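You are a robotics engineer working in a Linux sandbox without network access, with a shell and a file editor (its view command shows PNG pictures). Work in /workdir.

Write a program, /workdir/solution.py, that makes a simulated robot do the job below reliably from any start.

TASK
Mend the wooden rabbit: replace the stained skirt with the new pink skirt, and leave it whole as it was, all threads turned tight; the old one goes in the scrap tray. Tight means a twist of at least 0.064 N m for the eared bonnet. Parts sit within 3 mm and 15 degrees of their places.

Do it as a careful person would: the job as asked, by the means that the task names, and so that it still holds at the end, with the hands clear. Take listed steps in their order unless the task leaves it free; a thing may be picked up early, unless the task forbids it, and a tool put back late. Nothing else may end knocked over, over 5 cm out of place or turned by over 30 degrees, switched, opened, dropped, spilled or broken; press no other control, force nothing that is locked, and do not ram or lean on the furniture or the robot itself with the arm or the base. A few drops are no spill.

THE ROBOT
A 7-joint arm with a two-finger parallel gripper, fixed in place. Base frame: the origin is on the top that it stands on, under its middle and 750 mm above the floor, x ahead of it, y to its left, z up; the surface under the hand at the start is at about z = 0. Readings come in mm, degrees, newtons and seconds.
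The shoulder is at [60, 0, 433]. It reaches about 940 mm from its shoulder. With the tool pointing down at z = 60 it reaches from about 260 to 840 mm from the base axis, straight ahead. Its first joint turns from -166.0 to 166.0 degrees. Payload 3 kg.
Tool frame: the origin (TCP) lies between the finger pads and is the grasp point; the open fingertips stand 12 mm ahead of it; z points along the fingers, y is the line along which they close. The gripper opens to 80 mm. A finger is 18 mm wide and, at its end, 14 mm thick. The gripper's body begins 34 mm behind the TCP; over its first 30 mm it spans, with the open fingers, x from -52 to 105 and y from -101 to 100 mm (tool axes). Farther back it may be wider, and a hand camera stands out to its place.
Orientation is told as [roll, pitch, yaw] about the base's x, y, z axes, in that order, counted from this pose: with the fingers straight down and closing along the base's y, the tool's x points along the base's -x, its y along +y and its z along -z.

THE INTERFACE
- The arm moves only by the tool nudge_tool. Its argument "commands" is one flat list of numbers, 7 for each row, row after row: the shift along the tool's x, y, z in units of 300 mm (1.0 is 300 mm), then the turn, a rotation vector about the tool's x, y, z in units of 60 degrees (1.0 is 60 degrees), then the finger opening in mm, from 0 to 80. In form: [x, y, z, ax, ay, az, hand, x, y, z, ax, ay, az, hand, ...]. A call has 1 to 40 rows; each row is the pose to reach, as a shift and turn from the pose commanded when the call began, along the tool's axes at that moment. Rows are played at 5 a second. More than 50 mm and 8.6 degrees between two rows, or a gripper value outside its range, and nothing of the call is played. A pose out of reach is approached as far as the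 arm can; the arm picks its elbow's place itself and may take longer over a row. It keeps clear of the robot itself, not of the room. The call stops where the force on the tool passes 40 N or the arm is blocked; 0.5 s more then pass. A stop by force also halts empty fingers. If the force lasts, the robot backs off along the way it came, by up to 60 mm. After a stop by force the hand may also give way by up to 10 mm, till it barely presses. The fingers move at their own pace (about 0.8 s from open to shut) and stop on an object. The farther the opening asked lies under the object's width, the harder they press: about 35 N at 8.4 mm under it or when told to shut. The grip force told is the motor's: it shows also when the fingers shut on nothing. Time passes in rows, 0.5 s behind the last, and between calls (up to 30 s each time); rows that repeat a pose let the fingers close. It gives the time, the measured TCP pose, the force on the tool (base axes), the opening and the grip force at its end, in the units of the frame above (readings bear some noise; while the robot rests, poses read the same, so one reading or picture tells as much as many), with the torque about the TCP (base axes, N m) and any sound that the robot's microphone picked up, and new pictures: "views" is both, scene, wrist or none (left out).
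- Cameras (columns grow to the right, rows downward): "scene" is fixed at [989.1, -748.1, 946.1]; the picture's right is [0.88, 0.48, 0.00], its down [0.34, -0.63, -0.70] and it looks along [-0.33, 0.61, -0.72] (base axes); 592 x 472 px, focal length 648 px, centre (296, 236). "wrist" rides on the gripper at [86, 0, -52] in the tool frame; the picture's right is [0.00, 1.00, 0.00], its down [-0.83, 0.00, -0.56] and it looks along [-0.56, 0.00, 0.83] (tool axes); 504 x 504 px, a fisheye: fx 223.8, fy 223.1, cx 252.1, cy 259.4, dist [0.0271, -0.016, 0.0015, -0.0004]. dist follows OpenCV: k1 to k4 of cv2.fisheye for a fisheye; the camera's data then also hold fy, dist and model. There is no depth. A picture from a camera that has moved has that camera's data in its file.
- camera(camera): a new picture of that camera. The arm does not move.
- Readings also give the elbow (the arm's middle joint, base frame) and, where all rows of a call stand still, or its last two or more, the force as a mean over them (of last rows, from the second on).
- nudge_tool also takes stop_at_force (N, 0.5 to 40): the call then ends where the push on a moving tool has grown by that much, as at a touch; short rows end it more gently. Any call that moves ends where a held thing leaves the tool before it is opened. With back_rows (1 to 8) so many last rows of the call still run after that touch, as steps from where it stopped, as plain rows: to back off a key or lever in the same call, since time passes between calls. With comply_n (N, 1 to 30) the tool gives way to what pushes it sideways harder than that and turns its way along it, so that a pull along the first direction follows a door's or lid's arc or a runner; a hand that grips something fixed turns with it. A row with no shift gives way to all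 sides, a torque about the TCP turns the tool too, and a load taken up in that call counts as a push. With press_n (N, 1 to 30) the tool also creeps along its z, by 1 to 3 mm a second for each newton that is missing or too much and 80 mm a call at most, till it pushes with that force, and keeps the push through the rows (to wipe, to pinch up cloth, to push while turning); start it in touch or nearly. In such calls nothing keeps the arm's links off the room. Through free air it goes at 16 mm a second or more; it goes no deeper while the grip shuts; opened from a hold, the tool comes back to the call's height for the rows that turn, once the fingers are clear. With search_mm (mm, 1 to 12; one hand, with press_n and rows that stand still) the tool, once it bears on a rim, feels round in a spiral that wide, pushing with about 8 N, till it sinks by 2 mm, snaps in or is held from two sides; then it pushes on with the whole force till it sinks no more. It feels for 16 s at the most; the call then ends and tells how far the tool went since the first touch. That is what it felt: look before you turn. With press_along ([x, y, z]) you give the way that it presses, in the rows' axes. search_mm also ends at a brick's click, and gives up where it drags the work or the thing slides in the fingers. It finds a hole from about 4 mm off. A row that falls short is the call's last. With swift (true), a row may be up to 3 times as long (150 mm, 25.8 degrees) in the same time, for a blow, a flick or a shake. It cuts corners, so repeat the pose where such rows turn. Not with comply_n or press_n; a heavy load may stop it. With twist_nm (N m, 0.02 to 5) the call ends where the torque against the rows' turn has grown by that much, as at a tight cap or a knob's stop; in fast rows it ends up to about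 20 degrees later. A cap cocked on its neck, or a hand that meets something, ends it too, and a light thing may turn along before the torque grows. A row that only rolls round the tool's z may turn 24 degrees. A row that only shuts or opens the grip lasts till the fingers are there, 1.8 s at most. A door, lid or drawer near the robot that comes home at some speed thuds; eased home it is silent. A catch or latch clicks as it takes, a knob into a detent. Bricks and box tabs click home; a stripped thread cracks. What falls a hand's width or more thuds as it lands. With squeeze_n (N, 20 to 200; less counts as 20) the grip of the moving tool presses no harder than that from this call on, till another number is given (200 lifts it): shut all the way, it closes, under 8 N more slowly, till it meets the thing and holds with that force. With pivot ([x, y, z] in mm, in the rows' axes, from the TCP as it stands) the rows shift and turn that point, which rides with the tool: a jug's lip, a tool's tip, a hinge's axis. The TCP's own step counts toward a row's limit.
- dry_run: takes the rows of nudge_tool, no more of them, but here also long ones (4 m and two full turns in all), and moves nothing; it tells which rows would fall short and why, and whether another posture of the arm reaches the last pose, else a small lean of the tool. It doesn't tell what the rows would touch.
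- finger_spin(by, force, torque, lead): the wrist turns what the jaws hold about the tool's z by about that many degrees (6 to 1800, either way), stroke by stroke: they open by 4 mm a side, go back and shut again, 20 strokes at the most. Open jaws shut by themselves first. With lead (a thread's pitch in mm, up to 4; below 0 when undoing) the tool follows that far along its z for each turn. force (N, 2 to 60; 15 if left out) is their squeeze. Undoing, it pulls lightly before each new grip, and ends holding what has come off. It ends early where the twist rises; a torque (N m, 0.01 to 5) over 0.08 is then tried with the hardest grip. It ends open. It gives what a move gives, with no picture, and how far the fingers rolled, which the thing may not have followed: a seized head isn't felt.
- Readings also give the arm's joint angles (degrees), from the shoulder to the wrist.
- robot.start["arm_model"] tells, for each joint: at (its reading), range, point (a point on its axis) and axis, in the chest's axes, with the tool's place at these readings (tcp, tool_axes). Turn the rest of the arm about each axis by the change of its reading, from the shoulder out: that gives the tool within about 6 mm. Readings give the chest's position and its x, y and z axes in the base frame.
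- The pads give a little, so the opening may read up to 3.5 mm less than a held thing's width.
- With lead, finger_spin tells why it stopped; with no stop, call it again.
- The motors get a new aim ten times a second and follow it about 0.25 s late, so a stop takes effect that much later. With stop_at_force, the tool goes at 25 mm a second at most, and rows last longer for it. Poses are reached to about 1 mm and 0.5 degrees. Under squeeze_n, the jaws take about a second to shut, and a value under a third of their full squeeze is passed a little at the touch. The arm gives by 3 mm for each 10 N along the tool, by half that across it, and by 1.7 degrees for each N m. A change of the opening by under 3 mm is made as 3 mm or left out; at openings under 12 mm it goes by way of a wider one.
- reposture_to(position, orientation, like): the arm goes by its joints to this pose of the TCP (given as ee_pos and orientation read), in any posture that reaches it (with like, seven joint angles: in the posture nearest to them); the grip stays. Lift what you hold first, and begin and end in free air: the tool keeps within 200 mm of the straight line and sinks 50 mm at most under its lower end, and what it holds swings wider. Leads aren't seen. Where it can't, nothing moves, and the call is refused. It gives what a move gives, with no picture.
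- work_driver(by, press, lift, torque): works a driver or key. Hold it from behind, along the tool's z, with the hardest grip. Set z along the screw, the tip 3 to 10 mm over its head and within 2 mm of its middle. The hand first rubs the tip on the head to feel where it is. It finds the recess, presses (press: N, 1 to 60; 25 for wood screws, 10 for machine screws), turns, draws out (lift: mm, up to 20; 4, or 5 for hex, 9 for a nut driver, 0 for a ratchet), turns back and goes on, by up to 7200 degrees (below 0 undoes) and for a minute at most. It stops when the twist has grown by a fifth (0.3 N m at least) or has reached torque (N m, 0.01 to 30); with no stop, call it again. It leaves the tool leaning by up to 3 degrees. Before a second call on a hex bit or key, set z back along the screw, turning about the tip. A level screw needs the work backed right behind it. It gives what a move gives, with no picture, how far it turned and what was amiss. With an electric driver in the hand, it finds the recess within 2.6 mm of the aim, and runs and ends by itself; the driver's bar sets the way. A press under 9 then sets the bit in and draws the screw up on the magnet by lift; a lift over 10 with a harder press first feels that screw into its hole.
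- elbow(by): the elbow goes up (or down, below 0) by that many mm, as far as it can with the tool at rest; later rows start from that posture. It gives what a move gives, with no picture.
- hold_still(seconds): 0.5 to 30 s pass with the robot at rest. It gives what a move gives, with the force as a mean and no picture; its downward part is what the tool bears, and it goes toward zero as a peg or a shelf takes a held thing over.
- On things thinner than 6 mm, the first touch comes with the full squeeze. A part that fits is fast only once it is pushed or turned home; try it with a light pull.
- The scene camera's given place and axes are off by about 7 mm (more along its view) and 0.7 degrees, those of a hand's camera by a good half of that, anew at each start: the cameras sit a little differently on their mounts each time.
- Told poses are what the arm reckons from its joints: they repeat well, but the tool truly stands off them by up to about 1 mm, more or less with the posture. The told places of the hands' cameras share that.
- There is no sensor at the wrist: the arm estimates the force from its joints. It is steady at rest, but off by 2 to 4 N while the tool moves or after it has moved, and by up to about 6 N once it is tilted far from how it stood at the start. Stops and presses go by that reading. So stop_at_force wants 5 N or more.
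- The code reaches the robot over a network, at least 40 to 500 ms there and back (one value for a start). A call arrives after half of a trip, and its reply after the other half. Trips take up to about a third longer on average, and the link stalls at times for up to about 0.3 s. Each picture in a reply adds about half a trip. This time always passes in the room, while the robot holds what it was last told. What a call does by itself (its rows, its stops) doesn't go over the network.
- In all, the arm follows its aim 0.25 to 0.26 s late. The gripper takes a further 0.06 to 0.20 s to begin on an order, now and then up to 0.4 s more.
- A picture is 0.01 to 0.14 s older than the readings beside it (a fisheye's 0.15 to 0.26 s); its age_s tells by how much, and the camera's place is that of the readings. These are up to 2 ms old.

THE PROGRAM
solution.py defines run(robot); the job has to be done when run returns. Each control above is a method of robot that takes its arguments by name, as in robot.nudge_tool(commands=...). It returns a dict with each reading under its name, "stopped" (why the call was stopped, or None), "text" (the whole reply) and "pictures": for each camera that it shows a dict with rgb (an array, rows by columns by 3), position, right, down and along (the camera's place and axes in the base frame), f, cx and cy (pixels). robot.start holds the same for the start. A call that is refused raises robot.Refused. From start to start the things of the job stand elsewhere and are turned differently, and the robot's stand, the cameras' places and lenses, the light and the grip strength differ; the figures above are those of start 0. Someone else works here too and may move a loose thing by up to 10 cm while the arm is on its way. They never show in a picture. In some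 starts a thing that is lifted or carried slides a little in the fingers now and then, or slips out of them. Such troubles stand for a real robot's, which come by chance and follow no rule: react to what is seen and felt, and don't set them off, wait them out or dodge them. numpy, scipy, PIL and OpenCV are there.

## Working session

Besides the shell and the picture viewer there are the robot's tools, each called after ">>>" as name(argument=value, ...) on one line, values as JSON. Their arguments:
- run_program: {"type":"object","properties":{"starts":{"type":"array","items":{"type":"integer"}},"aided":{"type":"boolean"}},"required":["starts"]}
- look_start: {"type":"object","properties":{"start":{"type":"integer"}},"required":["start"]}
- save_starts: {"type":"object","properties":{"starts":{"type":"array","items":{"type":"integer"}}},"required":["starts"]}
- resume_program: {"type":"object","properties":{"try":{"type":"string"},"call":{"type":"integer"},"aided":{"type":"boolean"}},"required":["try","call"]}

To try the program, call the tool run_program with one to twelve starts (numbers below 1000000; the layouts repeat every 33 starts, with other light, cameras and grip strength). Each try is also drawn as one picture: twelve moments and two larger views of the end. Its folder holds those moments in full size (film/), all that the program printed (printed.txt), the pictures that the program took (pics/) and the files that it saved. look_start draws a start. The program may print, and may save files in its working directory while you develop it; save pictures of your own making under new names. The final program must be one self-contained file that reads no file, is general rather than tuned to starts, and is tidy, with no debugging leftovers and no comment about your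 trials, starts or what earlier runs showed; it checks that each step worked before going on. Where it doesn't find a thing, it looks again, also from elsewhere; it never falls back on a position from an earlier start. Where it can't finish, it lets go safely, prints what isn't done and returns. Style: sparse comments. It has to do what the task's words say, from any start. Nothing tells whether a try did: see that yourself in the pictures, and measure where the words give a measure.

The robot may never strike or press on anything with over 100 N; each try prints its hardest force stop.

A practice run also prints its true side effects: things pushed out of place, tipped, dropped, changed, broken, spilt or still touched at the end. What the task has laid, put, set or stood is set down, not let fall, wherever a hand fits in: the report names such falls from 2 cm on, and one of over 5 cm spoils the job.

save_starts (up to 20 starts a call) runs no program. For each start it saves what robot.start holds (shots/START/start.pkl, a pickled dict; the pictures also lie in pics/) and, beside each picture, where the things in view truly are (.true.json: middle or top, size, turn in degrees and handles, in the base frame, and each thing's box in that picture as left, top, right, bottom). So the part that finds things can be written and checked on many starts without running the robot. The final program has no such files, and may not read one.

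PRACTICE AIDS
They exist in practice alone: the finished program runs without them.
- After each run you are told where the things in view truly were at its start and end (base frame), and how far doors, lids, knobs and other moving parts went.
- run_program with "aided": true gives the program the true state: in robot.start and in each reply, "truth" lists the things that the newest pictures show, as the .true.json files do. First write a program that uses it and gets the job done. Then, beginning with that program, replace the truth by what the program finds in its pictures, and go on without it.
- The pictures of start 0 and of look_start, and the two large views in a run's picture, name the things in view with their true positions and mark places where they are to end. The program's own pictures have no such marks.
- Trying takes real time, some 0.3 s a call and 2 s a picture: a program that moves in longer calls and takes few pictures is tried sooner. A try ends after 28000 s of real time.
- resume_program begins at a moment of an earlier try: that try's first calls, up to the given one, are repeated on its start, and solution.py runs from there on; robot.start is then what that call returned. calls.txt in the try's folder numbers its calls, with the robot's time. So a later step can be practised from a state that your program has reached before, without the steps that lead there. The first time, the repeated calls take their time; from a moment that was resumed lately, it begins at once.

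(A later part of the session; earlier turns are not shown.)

>>> run_program(starts=[275,276,277,278,254,255,256,257,258,259])

```text
start 275: the program ran to its end; ended at 1050 s after 583 calls; force stops 0; side effects: none; picture: runs/068_start275/film.png
truly, at the start (base frame, mm): rabbit stand middle [28.0, -265.0, 86.0], turned -68.0 degrees; pink skirt middle [-50.0, -462.0, 25.0], turned 9.0 degrees; blue bodice middle [24.0, -266.0, 91.0], turned -68.0 degrees; ruff collar middle [28.0, -265.0, 115.0], turned -68.0 degrees; wooden rabbit head middle [24.0, -266.0, 140.0], turned -68.0 degrees; eared bonnet middle [28.0, -265.0, 194.0], turned -68.0 degrees; stained skirt middle [28.0, -265.0, 47.0], turned -68.0 degrees; scrap tray top [-10.0, -575.0, 4.0], turned -90.0 degrees; doll ear middle [381.0, -287.0, 224.0], turned to 0.1 degrees (shut -60.0, open 60.0); ball of yarn middle [202.0, -451.0, 49.0], turned 97.0 degrees; ball of yarn middle [271.0, -517.0, 104.0], turned 110.0 degrees; ball of yarn middle [313.0, -436.0, 53.0], turned -70.0 degrees; doll ear middle [455.0, -289.0, 224.0], turned to 0.1 degrees (shut -60.0, open 60.0); wicker basket middle [260.0, -520.0, 43.0], turned 98.0 degrees; ball of yarn middle [223.0, -603.0, 55.0], turned -81.0 degrees; far doll arm middle [353.0, -241.0, 67.0], turned to 0.0 degrees (shut -40.0, open 170.0)
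truly, at the end (base frame, mm): rabbit stand middle [24.0, -264.0, 86.0], turned -82.0 degrees; pink skirt middle [24.0, -263.0, 47.0], turned 124.0 degrees; blue bodice middle [20.0, -264.0, 91.0], turned -83.0 degrees; ruff collar middle [24.0, -264.0, 115.0], turned -81.0 degrees; wooden rabbit head middle [20.0, -264.0, 140.0], turned -83.0 degrees; eared bonnet middle [24.0, -264.0, 194.0], turned -83.0 degrees; stained skirt middle [-25.0, -584.0, 29.0], turned -83.0 degrees; scrap tray top [-10.0, -575.0, 4.0], turned -90.0 degrees
truly, parts that move: doll ear turns from -60 (shut) to 60 (open) degrees: 0.1 at the start, 0.1 to 0.1 on the way, 0.1 at the end; doll ear turns from -60 (shut) to 60 (open) degrees: 0.1 at the start, 0.1 to 0.1 on the way, 0.1 at the end; far doll arm turns from -40 (shut) to 170 (open) degrees: 0 at the start, 0 to 0 on the way, 0 at the end; doll ear turns from -60 (shut) to 60 (open) degrees: 0.1 at the start, 0.1 to 0.1 on the way, 0.1 at the end; near doll arm turns from -40 (shut) to 170 (open) degrees: 0 at the start, 0 to 0 on the way, 0 at the end
Setback: the part slipped in the fingers.

start 276: the program ran to its end; ended at 1056 s after 556 calls; force stops 0; side effects: none; picture: runs/068_start276/film.png
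truly, at the start (base frame, mm): rabbit stand middle [716.0, -28.0, 86.0], turned 85.0 degrees; pink skirt middle [596.0, -4.0, 25.0], turned 35.0 degrees; blue bodice middle [720.0, -29.0, 91.0], turned 85.0 degrees; ruff collar middle [716.0, -28.0, 115.0], turned 85.0 degrees; wooden rabbit head middle [720.0, -29.0, 140.0], turned 85.0 degrees; eared bonnet middle [716.0, -28.0, 194.0], turned 85.0 degrees; stained skirt middle [716.0, -28.0, 47.0], turned 85.0 degrees; scrap tray top [660.0, 125.0, 4.0], turned 90.0 degrees; doll ear middle [269.0, -163.0, 224.0], turned to 0.1 degrees (shut -60.0, open 60.0); doll ear middle [195.0, -161.0, 224.0], turned to 0.1 degrees (shut -60.0, open 60.0); felt rabbit doll middle [230.0, -211.0, 106.0], turned -90.0 degrees; far doll arm middle [297.0, -209.0, 67.0], turned to 0.0 degrees (shut -40.0, open 170.0); doll skirt middle [227.0, -235.0, 50.0], its own corners [[177.0, -216.0, 6.0], [168.0, -348.0, 36.0], [268.0, -344.0, 33.0], [278.0, -169.0, 11.0]], 49% lying open; grey ribbon roll middle [310.0, -285.0, 20.0], turned -90.0 degrees; near doll arm middle [165.0, -205.0, 67.0], turned to 0.0 degrees (shut -40.0, open 170.0); lace roll middle [335.0, -299.0, 18.0], turned -90.0 degrees
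truly, at the end (base frame, mm): rabbit stand middle [718.0, -27.0, 86.0], turned 80.0 degrees; pink skirt middle [718.0, -27.0, 47.0], turned -52.0 degrees; blue bodice middle [722.0, -27.0, 91.0], turned 80.0 degrees; ruff collar middle [718.0, -27.0, 115.0], turned 84.0 degrees; wooden rabbit head middle [721.0, -27.0, 140.0], turned 84.0 degrees; eared bonnet middle [718.0, -27.0, 194.0], turned 80.0 degrees; stained skirt middle [643.0, 113.0, 29.0], turned 40.0 degrees; scrap tray top [660.0, 125.0, 4.0], turned 90.0 degrees; ball of yarn middle [448.0, 1.0, 49.0], turned -83.0 degrees; doll ear middle [269.0, -163.0, 224.0], turned to 0.1 degrees (shut -60.0, open 60.0); ball of yarn middle [379.0, 67.0, 104.0], turned -70.0 degrees; scrap tray middle [660.0, 125.0, 11.0], turned 90.0 degrees; ball of yarn middle [337.0, -14.0, 53.0], turned 110.0 degrees; far doll arm middle [297.0, -209.0, 67.0], turned to 0.0 degrees (shut -40.0, open 170.0)
truly, parts that move: doll ear turns from -60 (shut) to 60 (open) degrees: 0.1 at the start, 0.1 to 0.1 on the way, 0.1 at the end; doll ear turns from -60 (shut) to 60 (open) degrees: 0.1 at the start, 0.1 to 0.1 on the way, 0.1 at the end; far doll arm turns from -40 (shut) to 170 (open) degrees: 0 at the start, 0 to 0 on the way, 0 at the end; near doll arm turns from -40 (shut) to 170 (open) degrees: 0 at the start, 0 to 0 on the way, 0 at the end; doll ear turns from -60 (shut) to 60 (open) degrees: 0.1 at the start, 0.1 to 0.1 on the way, 0.1 at the end; doll leg turns from -12 (shut) to 85 (open) degrees: -0.1 at the start, -0.1 to -0.1 on the way, -0.1 at the end

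start 277: the program ran to its end; ended at 1980 s after 894 calls; force stops 0; side effects: none; picture: runs/068_start277/film.png
truly, at the start (base frame, mm): rabbit stand middle [405.0, 10.0, 86.0], turned -39.0 degrees; pink skirt middle [216.0, -70.0, 25.0], turned 156.0 degrees; blue bodice middle [402.0, 7.0, 91.0], turned -39.0 degrees; ruff collar middle [405.0, 10.0, 115.0], turned -39.0 degrees; wooden rabbit head middle [402.0, 7.0, 140.0], turned -39.0 degrees; eared bonnet middle [405.0, 10.0, 194.0], turned -39.0 degrees; stained skirt middle [405.0, 10.0, 47.0], turned -39.0 degrees; scrap tray top [575.0, -10.0, 4.0], turned 0.0 degrees; ball of yarn middle [517.0, 270.0, 104.0], turned -160.0 degrees; ball of yarn middle [451.0, 202.0, 49.0], turned -173.0 degrees; scrap tray middle [575.0, -10.0, 11.0], turned 0.0 degrees; ball of yarn middle [603.0, 223.0, 55.0], turned 9.0 degrees; wicker basket middle [520.0, 260.0, 43.0], turned -172.0 degrees
truly, at the end (base frame, mm): rabbit stand middle [407.0, 9.0, 86.0], turned -57.0 degrees; pink skirt middle [407.0, 10.0, 47.0], turned 83.0 degrees; blue bodice middle [404.0, 8.0, 91.0], turned -59.0 degrees; ruff collar middle [407.0, 9.0, 115.0], turned -60.0 degrees; wooden rabbit head middle [404.0, 7.0, 140.0], turned -59.0 degrees; eared bonnet middle [407.0, 9.0, 194.0], turned -59.0 degrees; stained skirt middle [577.0, -14.0, 29.0], turned -59.0 degrees; scrap tray top [575.0, -10.0, 4.0], turned 0.0 degrees; scrap tray middle [575.0, -10.0, 11.0], turned 0.0 degrees; ball of yarn middle [451.0, 202.0, 49.0], turned -173.0 degrees
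truly, parts that move: doll ear turns from -60 (shut) to 60 (open) degrees: 0.1 at the start, 0.1 to 0.1 on the way, 0.1 at the end; doll ear turns from -60 (shut) to 60 (open) degrees: 0.1 at the start, 0.1 to 0.1 on the way, 0.1 at the end; far doll arm turns from -40 (shut) to 170 (open) degrees: 0 at the start, 0 to 0 on the way, 0 at the end; doll ear turns from -60 (shut) to 60 (open) degrees: 0.1 at the start, 0.1 to 0.1 on the way, 0.1 at the end; doll leg turns from -12 (shut) to 85 (open) degrees: -0.1 at the start, -0.1 to -0.1 on the way, -0.1 at the end
Setback: the part slipped in the fingers.
Setback: the part slipped in the fingers.
Setback: the bonnet is not tight yet.

start 278: the program ran to its end; ended at 1121 s after 563 calls; force stops 0; side effects: none; picture: runs/068_start278/film.png
truly, at the start (base frame, mm): rabbit stand middle [701.0, -180.0, 86.0], turned 71.0 degrees; pink skirt middle [654.0, -34.0, 25.0], turned 14.0 degrees; blue bodice middle [705.0, -181.0, 91.0], turned 71.0 degrees; ruff collar middle [701.0, -180.0, 115.0], turned 71.0 degrees; wooden rabbit head middle [705.0, -181.0, 140.0], turned 71.0 degrees; eared bonnet middle [701.0, -180.0, 194.0], turned 71.0 degrees; stained skirt middle [701.0, -180.0, 47.0], turned 71.0 degrees; scrap tray top [660.0, 125.0, 4.0], turned 90.0 degrees; ball of yarn middle [380.0, 67.0, 104.0], turned -70.0 degrees; ball of yarn middle [427.0, 153.0, 55.0], turned 99.0 degrees; ball of yarn middle [448.0, 1.0, 49.0], turned -83.0 degrees; wicker basket middle [390.0, 70.0, 43.0], turned -82.0 degrees; ball of yarn middle [320.0, 137.0, 48.0], turned -94.0 degrees; ball of yarn middle [337.0, -14.0, 53.0], turned 110.0 degrees; doll ear middle [269.0, -163.0,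 224.0], turned to 0.1 degrees (shut -60.0, open 60.0); scrap tray middle [660.0, 125.0, 11.0], turned 90.0 degrees
truly, at the end (base frame, mm): rabbit stand middle [705.0, -186.0, 86.0], turned 80.0 degrees; pink skirt middle [705.0, -186.0, 47.0], turned -173.0 degrees; blue bodice middle [710.0, -187.0, 91.0], turned 80.0 degrees; ruff collar middle [706.0, -187.0, 115.0], turned 82.0 degrees; wooden rabbit head middle [710.0, -187.0, 140.0], turned 81.0 degrees; eared bonnet middle [705.0, -186.0, 194.0], turned 79.0 degrees; stained skirt middle [648.0, 115.0, 29.0], turned 58.0 degrees; scrap tray top [660.0, 125.0, 4.0], turned 90.0 degrees; doll ear middle [269.0, -163.0, 224.0], turned to 0.1 degrees (shut -60.0, open 60.0); far doll arm middle [297.0, -209.0, 67.0], turned to 0.0 degrees (shut -40.0, open 170.0)
truly, parts that move: doll ear turns from -60 (shut) to 60 (open) degrees: 0.1 at the start, 0.1 to 0.1 on the way, 0.1 at the end; doll ear turns from -60 (shut) to 60 (open) degrees: 0.1 at the start, 0.1 to 0.1 on the way, 0.1 at the end; doll ear turns from -60 (shut) to 60 (open) degrees: 0.1 at the start, 0.1 to 0.1 on the way, 0.1 at the end; far doll arm turns from -40 (shut) to 170 (open) degrees: 0 at the start, 0 to 0 on the way, 0 at the end; doll leg turns from -12 (shut) to 85 (open) degrees: -0.1 at the start, -0.1 to -0.1 on the way, -0.1 at the end

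start 254: the program ran to its end; ended at 1035 s after 539 calls; force stops 0; side effects: none; picture: runs/068_start254/film.png
truly, at the start (base frame, mm): rabbit stand middle [642.0, -32.0, 86.0], turned 65.0 degrees; pink skirt middle [479.0, -175.0, 25.0], turned -80.0 degrees; blue bodice middle [645.0, -33.0, 91.0], turned 65.0 degrees; ruff collar middle [642.0, -32.0, 115.0], turned 65.0 degrees; wooden rabbit head middle [645.0, -33.0, 140.0], turned 65.0 degrees; eared bonnet middle [642.0, -32.0, 194.0], turned 65.0 degrees; stained skirt middle [642.0, -32.0, 47.0], turned 65.0 degrees; scrap tray top [660.0, 125.0, 4.0], turned 90.0 degrees; doll ear middle [269.0, -163.0, 224.0], turned to 0.1 degrees (shut -60.0, open 60.0); doll ear middle [195.0, -161.0, 224.0], turned to 0.1 degrees (shut -60.0, open 60.0); far doll arm middle [297.0, -209.0, 67.0], turned to 0.0 degrees (shut -40.0, open 170.0); felt rabbit doll middle [230.0, -211.0, 106.0], turned -90.0 degrees; ball of yarn middle [337.0, -14.0, 53.0], turned 110.0 degrees; grey ribbon roll middle [310.0, -285.0, 20.0], turned -90.0 degrees; lace roll middle [335.0, -299.0, 18.0], turned -90.0 degrees; doll skirt middle [227.0, -235.0, 50.0], its own corners [[177.0, -216.0, 6.0], [168.0, -348.0, 36.0], [268.0, -344.0, 33.0], [278.0, -169.0, 11.0]], 49% lying open
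truly, at the end (base frame, mm): rabbit stand middle [644.0, -32.0, 86.0], turned 57.0 degrees; pink skirt middle [644.0, -32.0, 47.0], turned -111.0 degrees; blue bodice middle [647.0, -33.0, 91.0], turned 57.0 degrees; ruff collar middle [643.0, -31.0, 115.0], turned 58.0 degrees; wooden rabbit head middle [646.0, -33.0, 140.0], turned 58.0 degrees; eared bonnet middle [644.0, -32.0, 194.0], turned 57.0 degrees; stained skirt middle [643.0, 111.0, 29.0], turned -7.0 degrees; scrap tray top [660.0, 125.0, 4.0], turned 90.0 degrees; ball of yarn middle [379.0, 67.0, 104.0], turned -70.0 degrees; ball of yarn middle [427.0, 153.0, 55.0], turned 99.0 degrees; ball of yarn middle [448.0, 1.0, 49.0], turned -83.0 degrees; scrap tray middle [660.0, 125.0, 11.0], turned 90.0 degrees; wicker basket middle [390.0, 70.0, 43.0], turned -82.0 degrees; ball of yarn middle [320.0, 137.0, 48.0], turned -94.0 degrees; ball of yarn middle [337.0, -14.0, 53.0], turned 110.0 degrees; doll ear middle [269.0, -163.0, 224.0], turned to 0.1 degrees (shut -60.0, open 60.0)
truly, parts that move: doll ear turns from -60 (shut) to 60 (open) degrees: 0.1 at the start, 0.1 to 0.1 on the way, 0.1 at the end; doll ear turns from -60 (shut) to 60 (open) degrees: 0.1 at the start, 0.1 to 0.1 on the way, 0.1 at the end; far doll arm turns from -40 (shut) to 170 (open) degrees: 0 at the start, 0 to 0 on the way, 0 at the end; doll ear turns from -60 (shut) to 60 (open) degrees: 0.1 at the start, 0.1 to 0.1 on the way, 0.1 at the end; doll leg turns from -12 (shut) to 85 (open) degrees: -0.1 at the start, -0.1 to -0.1 on the way, -0.1 at the end

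start 255: the program ran to its end; ended at 1101 s after 598 calls; force stops 0; side effects: none; picture: runs/068_start255/film.png
truly, at the start (base frame, mm): rabbit stand middle [695.0, -29.0, 86.0], turned 63.0 degrees; pink skirt middle [647.0, -194.0, 25.0], turned -170.0 degrees; blue bodice middle [698.0, -31.0, 91.0], turned 63.0 degrees; ruff collar middle [695.0, -29.0, 115.0], turned 63.0 degrees; wooden rabbit head middle [698.0, -31.0, 140.0], turned 63.0 degrees; eared bonnet middle [695.0, -29.0, 194.0], turned 63.0 degrees; stained skirt middle [695.0, -29.0, 47.0], turned 63.0 degrees; scrap tray top [660.0, 125.0, 4.0], turned 90.0 degrees; ball of yarn middle [380.0, 67.0, 104.0], turned -70.0 degrees; ball of yarn middle [427.0, 153.0, 55.0], turned 99.0 degrees; ball of yarn middle [448.0, 1.0, 49.0], turned -83.0 degrees; wicker basket middle [390.0, 70.0, 43.0], turned -82.0 degrees; doll ear middle [269.0, -163.0, 224.0], turned to 0.1 degrees (shut -60.0, open 60.0); ball of yarn middle [320.0, 137.0, 48.0], turned -94.0 degrees; ball of yarn middle [337.0, -14.0, 53.0], turned 110.0 degrees; scrap tray middle [660.0, 125.0, 11.0], turned 90.0 degrees
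truly, at the end (base frame, mm): rabbit stand middle [697.0, -28.0, 86.0], turned 58.0 degrees; pink skirt middle [697.0, -27.0, 47.0], turned -43.0 degrees; blue bodice middle [700.0, -29.0, 91.0], turned 57.0 degrees; ruff collar middle [697.0, -27.0, 115.0], turned 58.0 degrees; wooden rabbit head middle [699.0, -29.0, 140.0], turned 56.0 degrees; eared bonnet middle [697.0, -28.0, 194.0], turned 57.0 degrees; stained skirt middle [654.0, 127.0, 29.0], turned 88.0 degrees; scrap tray top [660.0, 125.0, 4.0], turned 90.0 degrees; doll ear middle [269.0, -163.0, 224.0], turned to 0.1 degrees (shut -60.0, open 60.0); ball of yarn middle [448.0, 1.0, 49.0], turned -83.0 degrees; ball of yarn middle [380.0, 67.0, 104.0], turned -70.0 degrees; far doll arm middle [297.0, -209.0, 67.0], turned to 0.0 degrees (shut -40.0, open 170.0); ball of yarn middle [337.0, -14.0, 53.0], turned 110.0 degrees; scrap tray middle [660.0, 125.0, 11.0], turned 90.0 degrees; doll ear middle [195.0, -161.0, 224.0], turned to 0.1 degrees (shut -60.0, open 60.0); wicker basket middle [390.0, 70.0, 43.0], turned -82.0 degrees
truly, parts that move: doll ear turns from -60 (shut) to 60 (open) degrees: 0.1 at the start, 0.1 to 0.1 on the way, 0.1 at the end; doll ear turns from -60 (shut) to 60 (open) degrees: 0.1 at the start, 0.1 to 0.1 on the way, 0.1 at the end; doll ear turns from -60 (shut) to 60 (open) degrees: 0.1 at the start, 0.1 to 0.1 on the way, 0.1 at the end; far doll arm turns from -40 (shut) to 170 (open) degrees: 0 at the start, 0 to 0 on the way, 0 at the end; doll leg turns from -12 (shut) to 85 (open) degrees: -0.1 at the start, -0.1 to -0.1 on the way, -0.1 at the end
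Setback: the head is not where it was.

start 256: the program ran to its end; ended at 1073 s after 567 calls; force stops 0; side effects: none; picture: runs/068_start256/film.png
truly, at the start (base frame, mm): rabbit stand middle [715.0, -108.0, 86.0], turned 69.0 degrees; pink skirt middle [539.0, -170.0, 25.0], turned -39.0 degrees; blue bodice middle [718.0, -110.0, 91.0], turned 69.0 degrees; ruff collar middle [715.0, -108.0, 115.0], turned 69.0 degrees; wooden rabbit head middle [718.0, -110.0, 140.0], turned 69.0 degrees; eared bonnet middle [715.0, -108.0, 194.0], turned 69.0 degrees; stained skirt middle [715.0, -108.0, 47.0], turned 69.0 degrees; scrap tray top [660.0, 125.0, 4.0], turned 90.0 degrees; ball of yarn middle [427.0, 153.0, 55.0], turned 99.0 degrees; ball of yarn middle [379.0, 67.0, 104.0], turned -70.0 degrees; ball of yarn middle [320.0, 137.0, 48.0], turned -94.0 degrees; wicker basket middle [390.0, 70.0, 43.0], turned -82.0 degrees; ball of yarn middle [448.0, 1.0, 49.0], turned -83.0 degrees; scrap tray middle [660.0, 125.0, 11.0], turned 90.0 degrees; ball of yarn middle [337.0, -14.0, 53.0], turned 110.0 degrees
truly, at the end (base frame, mm): rabbit stand middle [715.0, -109.0, 86.0], turned 68.0 degrees; pink skirt middle [715.0, -109.0, 47.0], turned -134.0 degrees; blue bodice middle [719.0, -111.0, 91.0], turned 68.0 degrees; ruff collar middle [714.0, -109.0, 115.0], turned 71.0 degrees; wooden rabbit head middle [718.0, -110.0, 140.0], turned 69.0 degrees; eared bonnet middle [715.0, -109.0, 194.0], turned 67.0 degrees; stained skirt middle [646.0, 115.0, 29.0], turned 36.0 degrees; scrap tray top [660.0, 125.0, 4.0], turned 90.0 degrees; doll ear middle [269.0, -163.0, 224.0], turned to 0.1 degrees (shut -60.0, open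 60.0); ball of yarn middle [448.0, 1.0, 49.0], turned -83.0 degrees; far doll arm middle [297.0, -209.0, 67.0], turned to 0.0 degrees (shut -40.0, open 170.0); pink ribbon roll middle [351.0, -336.0, 19.0], turned -90.0 degrees; lace roll middle [335.0, -299.0, 18.0], turned -90.0 degrees
truly, parts that move: doll ear turns from -60 (shut) to 60 (open) degrees: 0.1 at the start, 0.1 to 0.1 on the way, 0.1 at the end; far doll arm turns from -40 (shut) to 170 (open) degrees: 0 at the start, 0 to 0 on the way, 0 at the end; doll ear turns from -60 (shut) to 60 (open) degrees: 0.1 at the start, 0.1 to 0.1 on the way, 0.1 at the end; doll ear turns from -60 (shut) to 60 (open) degrees: 0.1 at the start, 0.1 to 0.1 on the way, 0.1 at the end; doll leg turns from -12 (shut) to 85 (open) degrees: -0.1 at the start, -0.1 to -0.1 on the way, -0.1 at the end

start 257: the program ran to its end; ended at 1265 s after 671 calls; force stops 1, the hardest at 40 N; side effects: none; picture: runs/068_start257/film.png
truly, at the start (base frame, mm): rabbit stand middle [659.0, -102.0, 86.0], turned 97.0 degrees; pink skirt middle [630.0, -285.0, 25.0], turned 110.0 degrees; blue bodice middle [663.0, -101.0, 91.0], turned 97.0 degrees; ruff collar middle [659.0, -102.0, 115.0], turned 97.0 degrees; wooden rabbit head middle [663.0, -101.0, 140.0], turned 97.0 degrees; eared bonnet middle [659.0, -102.0, 194.0], turned 97.0 degrees; stained skirt middle [659.0, -102.0, 47.0], turned 97.0 degrees; scrap tray top [660.0, 125.0, 4.0], turned 90.0 degrees; ball of yarn middle [427.0, 153.0, 55.0], turned 99.0 degrees; ball of yarn middle [379.0, 67.0, 104.0], turned -70.0 degrees; ball of yarn middle [320.0, 137.0, 48.0], turned -94.0 degrees; wicker basket middle [390.0, 70.0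, 43.0], turned -82.0 degrees; scrap tray middle [660.0, 125.0, 11.0], turned 90.0 degrees; ball of yarn middle [448.0, 1.0, 49.0], turned -83.0 degrees; ball of yarn middle [337.0, -14.0, 53.0], turned 110.0 degrees
truly, at the end (base frame, mm): rabbit stand middle [661.0, -98.0, 86.0], turned 86.0 degrees; pink skirt middle [661.0, -98.0, 47.0], turned -106.0 degrees; blue bodice middle [665.0, -98.0, 91.0], turned 86.0 degrees; ruff collar middle [661.0, -99.0, 115.0], turned -168.0 degrees; wooden rabbit head middle [665.0, -99.0, 140.0], turned 85.0 degrees; eared bonnet middle [661.0, -98.0, 194.0], turned 85.0 degrees; stained skirt middle [659.0, 127.0, 29.0], turned 162.0 degrees; scrap tray top [660.0, 125.0, 4.0], turned 90.0 degrees; ball of yarn middle [448.0, 1.0, 49.0], turned -83.0 degrees; ball of yarn middle [379.0, 67.0, 104.0], turned -70.0 degrees; doll ear middle [269.0, -163.0, 224.0], turned to 0.1 degrees (shut -60.0, open 60.0); scrap tray middle [660.0, 125.0, 11.0], turned 90.0 degrees; ball of yarn middle [337.0, -14.0, 53.0], turned 110.0 degrees
truly, parts that move: doll ear turns from -60 (shut) to 60 (open) degrees: 0.1 at the start, 0.1 to 0.1 on the way, 0.1 at the end; doll ear turns from -60 (shut) to 60 (open) degrees: 0.1 at the start, 0.1 to 0.1 on the way, 0.1 at the end; doll ear turns from -60 (shut) to 60 (open) degrees: 0.1 at the start, 0.1 to 0.1 on the way, 0.1 at the end; far doll arm turns from -40 (shut) to 170 (open) degrees: 0 at the start, 0 to 0 on the way, 0 at the end; doll leg turns from -12 (shut) to 85 (open) degrees: -0.1 at the start, -0.1 to -0.1 on the way, -0.1 at the end
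Setback: the stained skirt is not where it was.
Setback: the part slipped in the fingers.

start 258: the program ran to its end; ended at 1344 s after 700 calls; force stops 0; side effects: none; picture: runs/068_start258/film.png
truly, at the start (base frame, mm): rabbit stand middle [668.0, -120.0, 86.0], turned 128.0 degrees; pink skirt middle [536.0, -194.0, 25.0], turned 79.0 degrees; blue bodice middle [671.0, -118.0, 91.0], turned 128.0 degrees; ruff collar middle [668.0, -120.0, 115.0], turned 128.0 degrees; wooden rabbit head middle [671.0, -118.0, 140.0], turned 128.0 degrees; eared bonnet middle [668.0, -120.0, 194.0], turned 128.0 degrees; stained skirt middle [668.0, -120.0, 47.0], turned 128.0 degrees; scrap tray top [660.0, 125.0, 4.0], turned 90.0 degrees; ball of yarn middle [379.0, 67.0, 104.0], turned -70.0 degrees; ball of yarn middle [427.0, 153.0, 55.0], turned 99.0 degrees; ball of yarn middle [320.0, 137.0, 48.0], turned -94.0 degrees; wicker basket middle [390.0, 70.0, 43.0], turned -82.0 degrees; ball of yarn middle [448.0, 1.0, 49.0], turned -83.0 degrees; ball of yarn middle [337.0, -14.0, 53.0], turned 110.0 degrees
truly, at the end (base frame, mm): rabbit stand middle [669.0, -120.0, 86.0], turned 118.0 degrees; pink skirt middle [670.0, -120.0, 47.0], turned 62.0 degrees; blue bodice middle [672.0, -118.0, 91.0], turned 117.0 degrees; ruff collar middle [669.0, -120.0, 115.0], turned -88.0 degrees; wooden rabbit head middle [673.0, -118.0, 140.0], turned 118.0 degrees; eared bonnet middle [669.0, -120.0, 194.0], turned 116.0 degrees; stained skirt middle [659.0, 126.0, 29.0], turned 32.0 degrees; scrap tray top [660.0, 125.0, 4.0], turned 90.0 degrees; doll ear middle [269.0, -163.0, 224.0], turned to 0.1 degrees (shut -60.0, open 60.0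); ball of yarn middle [448.0, 1.0, 49.0], turned -83.0 degrees; far doll arm middle [297.0, -209.0, 67.0], turned to 0.0 degrees (shut -40.0, open 170.0); pink ribbon roll middle [351.0, -336.0, 19.0], turned -90.0 degrees; doll ear middle [195.0, -161.0, 224.0], turned to 0.1 degrees (shut -60.0, open 60.0); lace roll middle [335.0, -299.0, 18.0], turned -90.0 degrees; ball of yarn middle [379.0, 67.0, 104.0], turned -70.0 degrees; grey ribbon roll middle [310.0, -285.0, 20.0], turned -90.0 degrees
truly, parts that move: doll ear turns from -60 (shut) to 60 (open) degrees: 0.1 at the start, 0.1 to 0.1 on the way, 0.1 at the end; doll ear turns from -60 (shut) to 60 (open) degrees: 0.1 at the start, 0.1 to 0.1 on the way, 0.1 at the end; doll ear turns from -60 (shut) to 60 (open) degrees: 0.1 at the start, 0.1 to 0.1 on the way, 0.1 at the end; far doll arm turns from -40 (shut) to 170 (open) degrees: 0 at the start, 0 to 0 on the way, 0 at the end; doll leg turns from -12 (shut) to 85 (open) degrees: -0.1 at the start, -0.1 to -0.1 on the way, -0.1 at the end
Setback: the part slipped in the fingers.
Setback: the part slipped in the fingers.
Setback: the pink skirt is not where it was.

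start 259: the program ran to its end; ended at 1271 s after 657 calls; force stops 0; side effects: none; picture: runs/068_start259/film.png
truly, at the start (base frame, mm): rabbit stand middle [649.0, -26.0, 86.0], turned 88.0 degrees; pink skirt middle [492.0, -177.0, 25.0], turned 23.0 degrees; blue bodice middle [652.0, -26.0, 91.0], turned 88.0 degrees; ruff collar middle [649.0, -26.0, 115.0], turned 88.0 degrees; wooden rabbit head middle [652.0, -26.0, 140.0], turned 88.0 degrees; eared bonnet middle [649.0, -26.0, 194.0], turned 88.0 degrees; stained skirt middle [649.0, -26.0, 47.0], turned 88.0 degrees; scrap tray top [660.0, 125.0, 4.0], turned 90.0 degrees; ball of yarn middle [427.0, 153.0, 55.0], turned 99.0 degrees; ball of yarn middle [320.0, 137.0, 48.0], turned -94.0 degrees; ball of yarn middle [379.0, 67.0, 104.0], turned -70.0 degrees; wicker basket middle [390.0, 70.0, 43.0], turned -82.0 degrees
truly, at the end (base frame, mm): rabbit stand middle [651.0, -11.0, 86.0], turned 72.0 degrees; pink skirt middle [651.0, -10.0, 47.0], turned -62.0 degrees; blue bodice middle [655.0, -12.0, 91.0], turned 72.0 degrees; ruff collar middle [651.0, -10.0, 115.0], turned 74.0 degrees; wooden rabbit head middle [655.0, -11.0, 140.0], turned 71.0 degrees; eared bonnet middle [651.0, -11.0, 194.0], turned 72.0 degrees; stained skirt middle [647.0, 116.0, 29.0], turned 25.0 degrees; scrap tray top [660.0, 125.0, 4.0], turned 90.0 degrees; doll ear middle [269.0, -163.0, 224.0], turned to 0.1 degrees (shut -60.0, open 60.0); ball of yarn middle [448.0, 1.0, 49.0], turned -83.0 degrees; ball of yarn middle [379.0, 67.0, 104.0], turned -70.0 degrees; ball of yarn middle [337.0, -14.0, 53.0], turned 110.0 degrees; doll ear middle [195.0, -161.0, 224.0], turned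 to 0.1 degrees (shut -60.0, open 60.0); wicker basket middle [390.0, 70.0, 43.0], turned -82.0 degrees; felt rabbit doll middle [230.0, -211.0, 106.0], turned -90.0 degrees; lace roll middle [335.0, -299.0, 18.0], turned -90.0 degrees
truly, parts that move: doll ear turns from -60 (shut) to 60 (open) degrees: 0.1 at the start, 0.1 to 0.1 on the way, 0.1 at the end; doll ear turns from -60 (shut) to 60 (open) degrees: 0.1 at the start, 0.1 to 0.1 on the way, 0.1 at the end; doll ear turns from -60 (shut) to 60 (open) degrees: 0.1 at the start, 0.1 to 0.1 on the way, 0.1 at the end; far doll arm turns from -40 (shut) to 170 (open) degrees: 0 at the start, 0 to 0 on the way, 0 at the end
Setback: something is in the hand's way.
Setback: something is in the hand's way.
```

View /workdir/runs/068_start259/film.png

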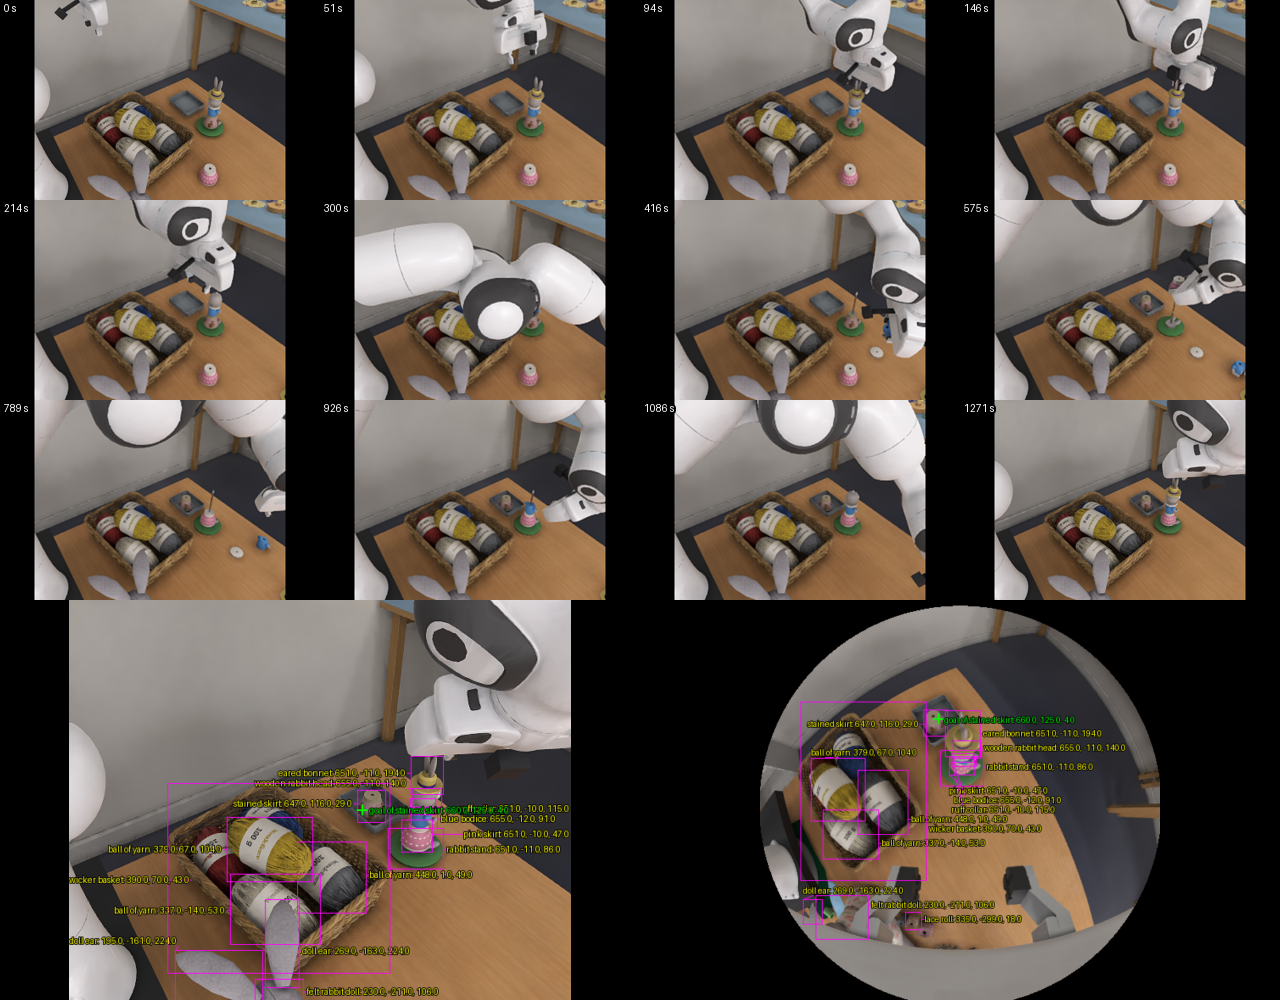

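View /workdir/runs/068_start257/film.png

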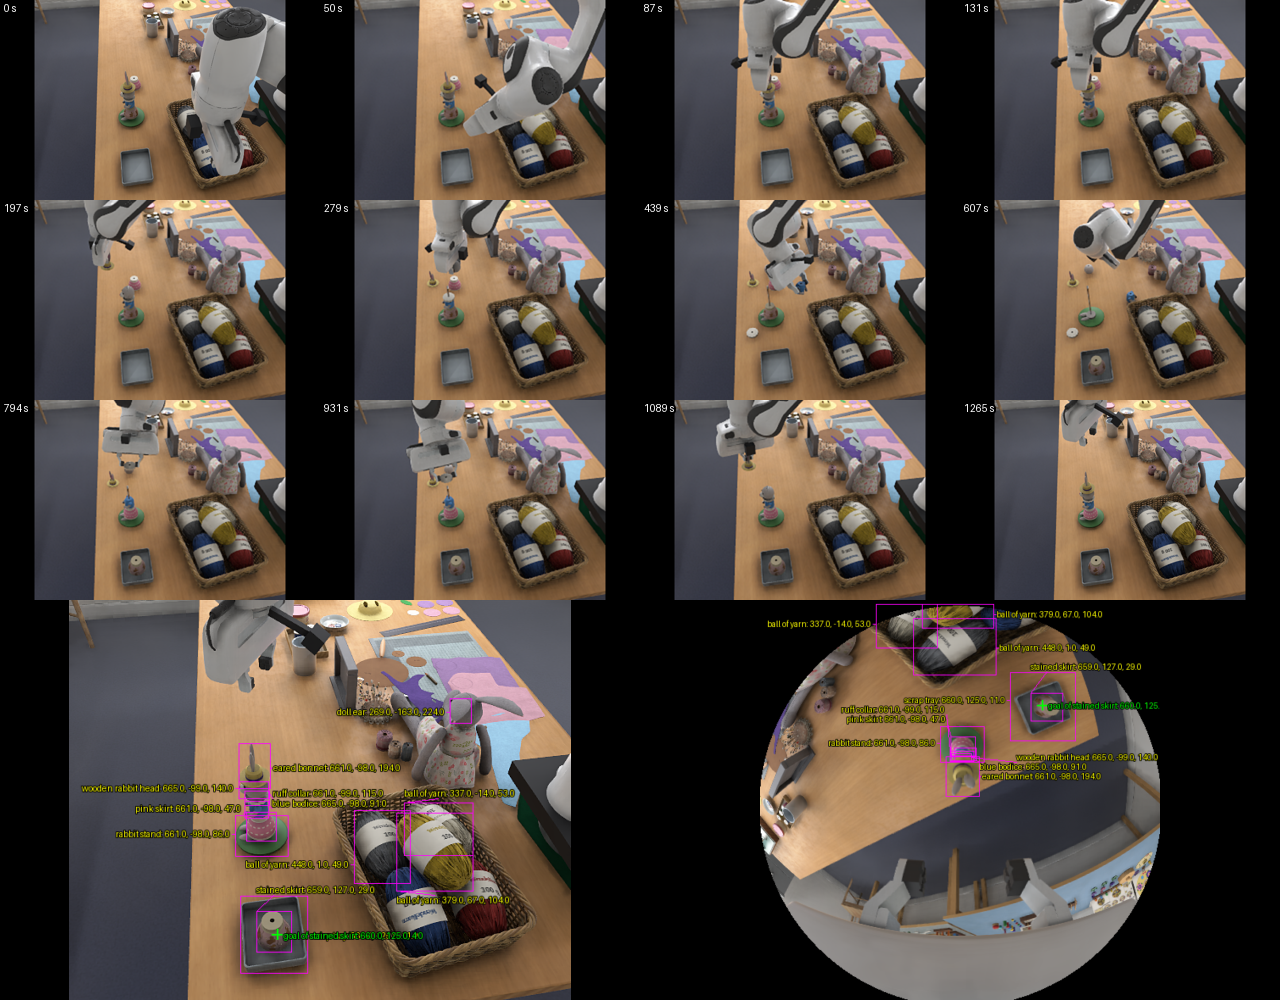

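```bash
cd /workdir; cmp solution.py runs/068_start259/solution.py && echo "same file as tested"; grep -n "^import\|^from" solution.py; grep -n -i "truth\|pickle\|open(\|np.load\|imread\|imwrite\|debug\|TODO" solution.py | head; grep -n "print(" solution.py
```

```text
same file as tested
2:import copy
3:from contextlib import suppress
4:from dataclasses import dataclass, replace
5:from itertools import product
7:import cv2
8:import numpy as np
9:from scipy import ndimage
10:from scipy.spatial.transform import Rotation
274:    def footprint(self, points):
838:        under = np.min([thing.footprint(self.grid) for thing in things], 0) < 14
1208:        return at(p, TRAY_FLOOR * (self.named("tray").footprint(p) < 0) + 9 * (self.stand.footprint(p) < 0))
1292:        beside = np.min([thing.footprint(places) for thing in others], 0) - part.radius
1577:                      and all(thing.footprint(p) > 5 for thing in taken)]
1681:        return any(self.named("tray").footprint(part.middle) < -18 for part in self.loose
1691:                print(f"Setback: {trouble}.")
1753:        clear = max([ABOVE] + [thing.p[2] + thing.height + 20 for thing in self.stack if thing.footprint(arm.p) < 50])
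2059:                print(f"Setback while clearing the hand: {trouble}.")
2063:        print("Not done: " + ("; ".join(undone) or "the rabbit has not been checked") + ".")
2071:        print(f"Giving up: {trouble}.")
```

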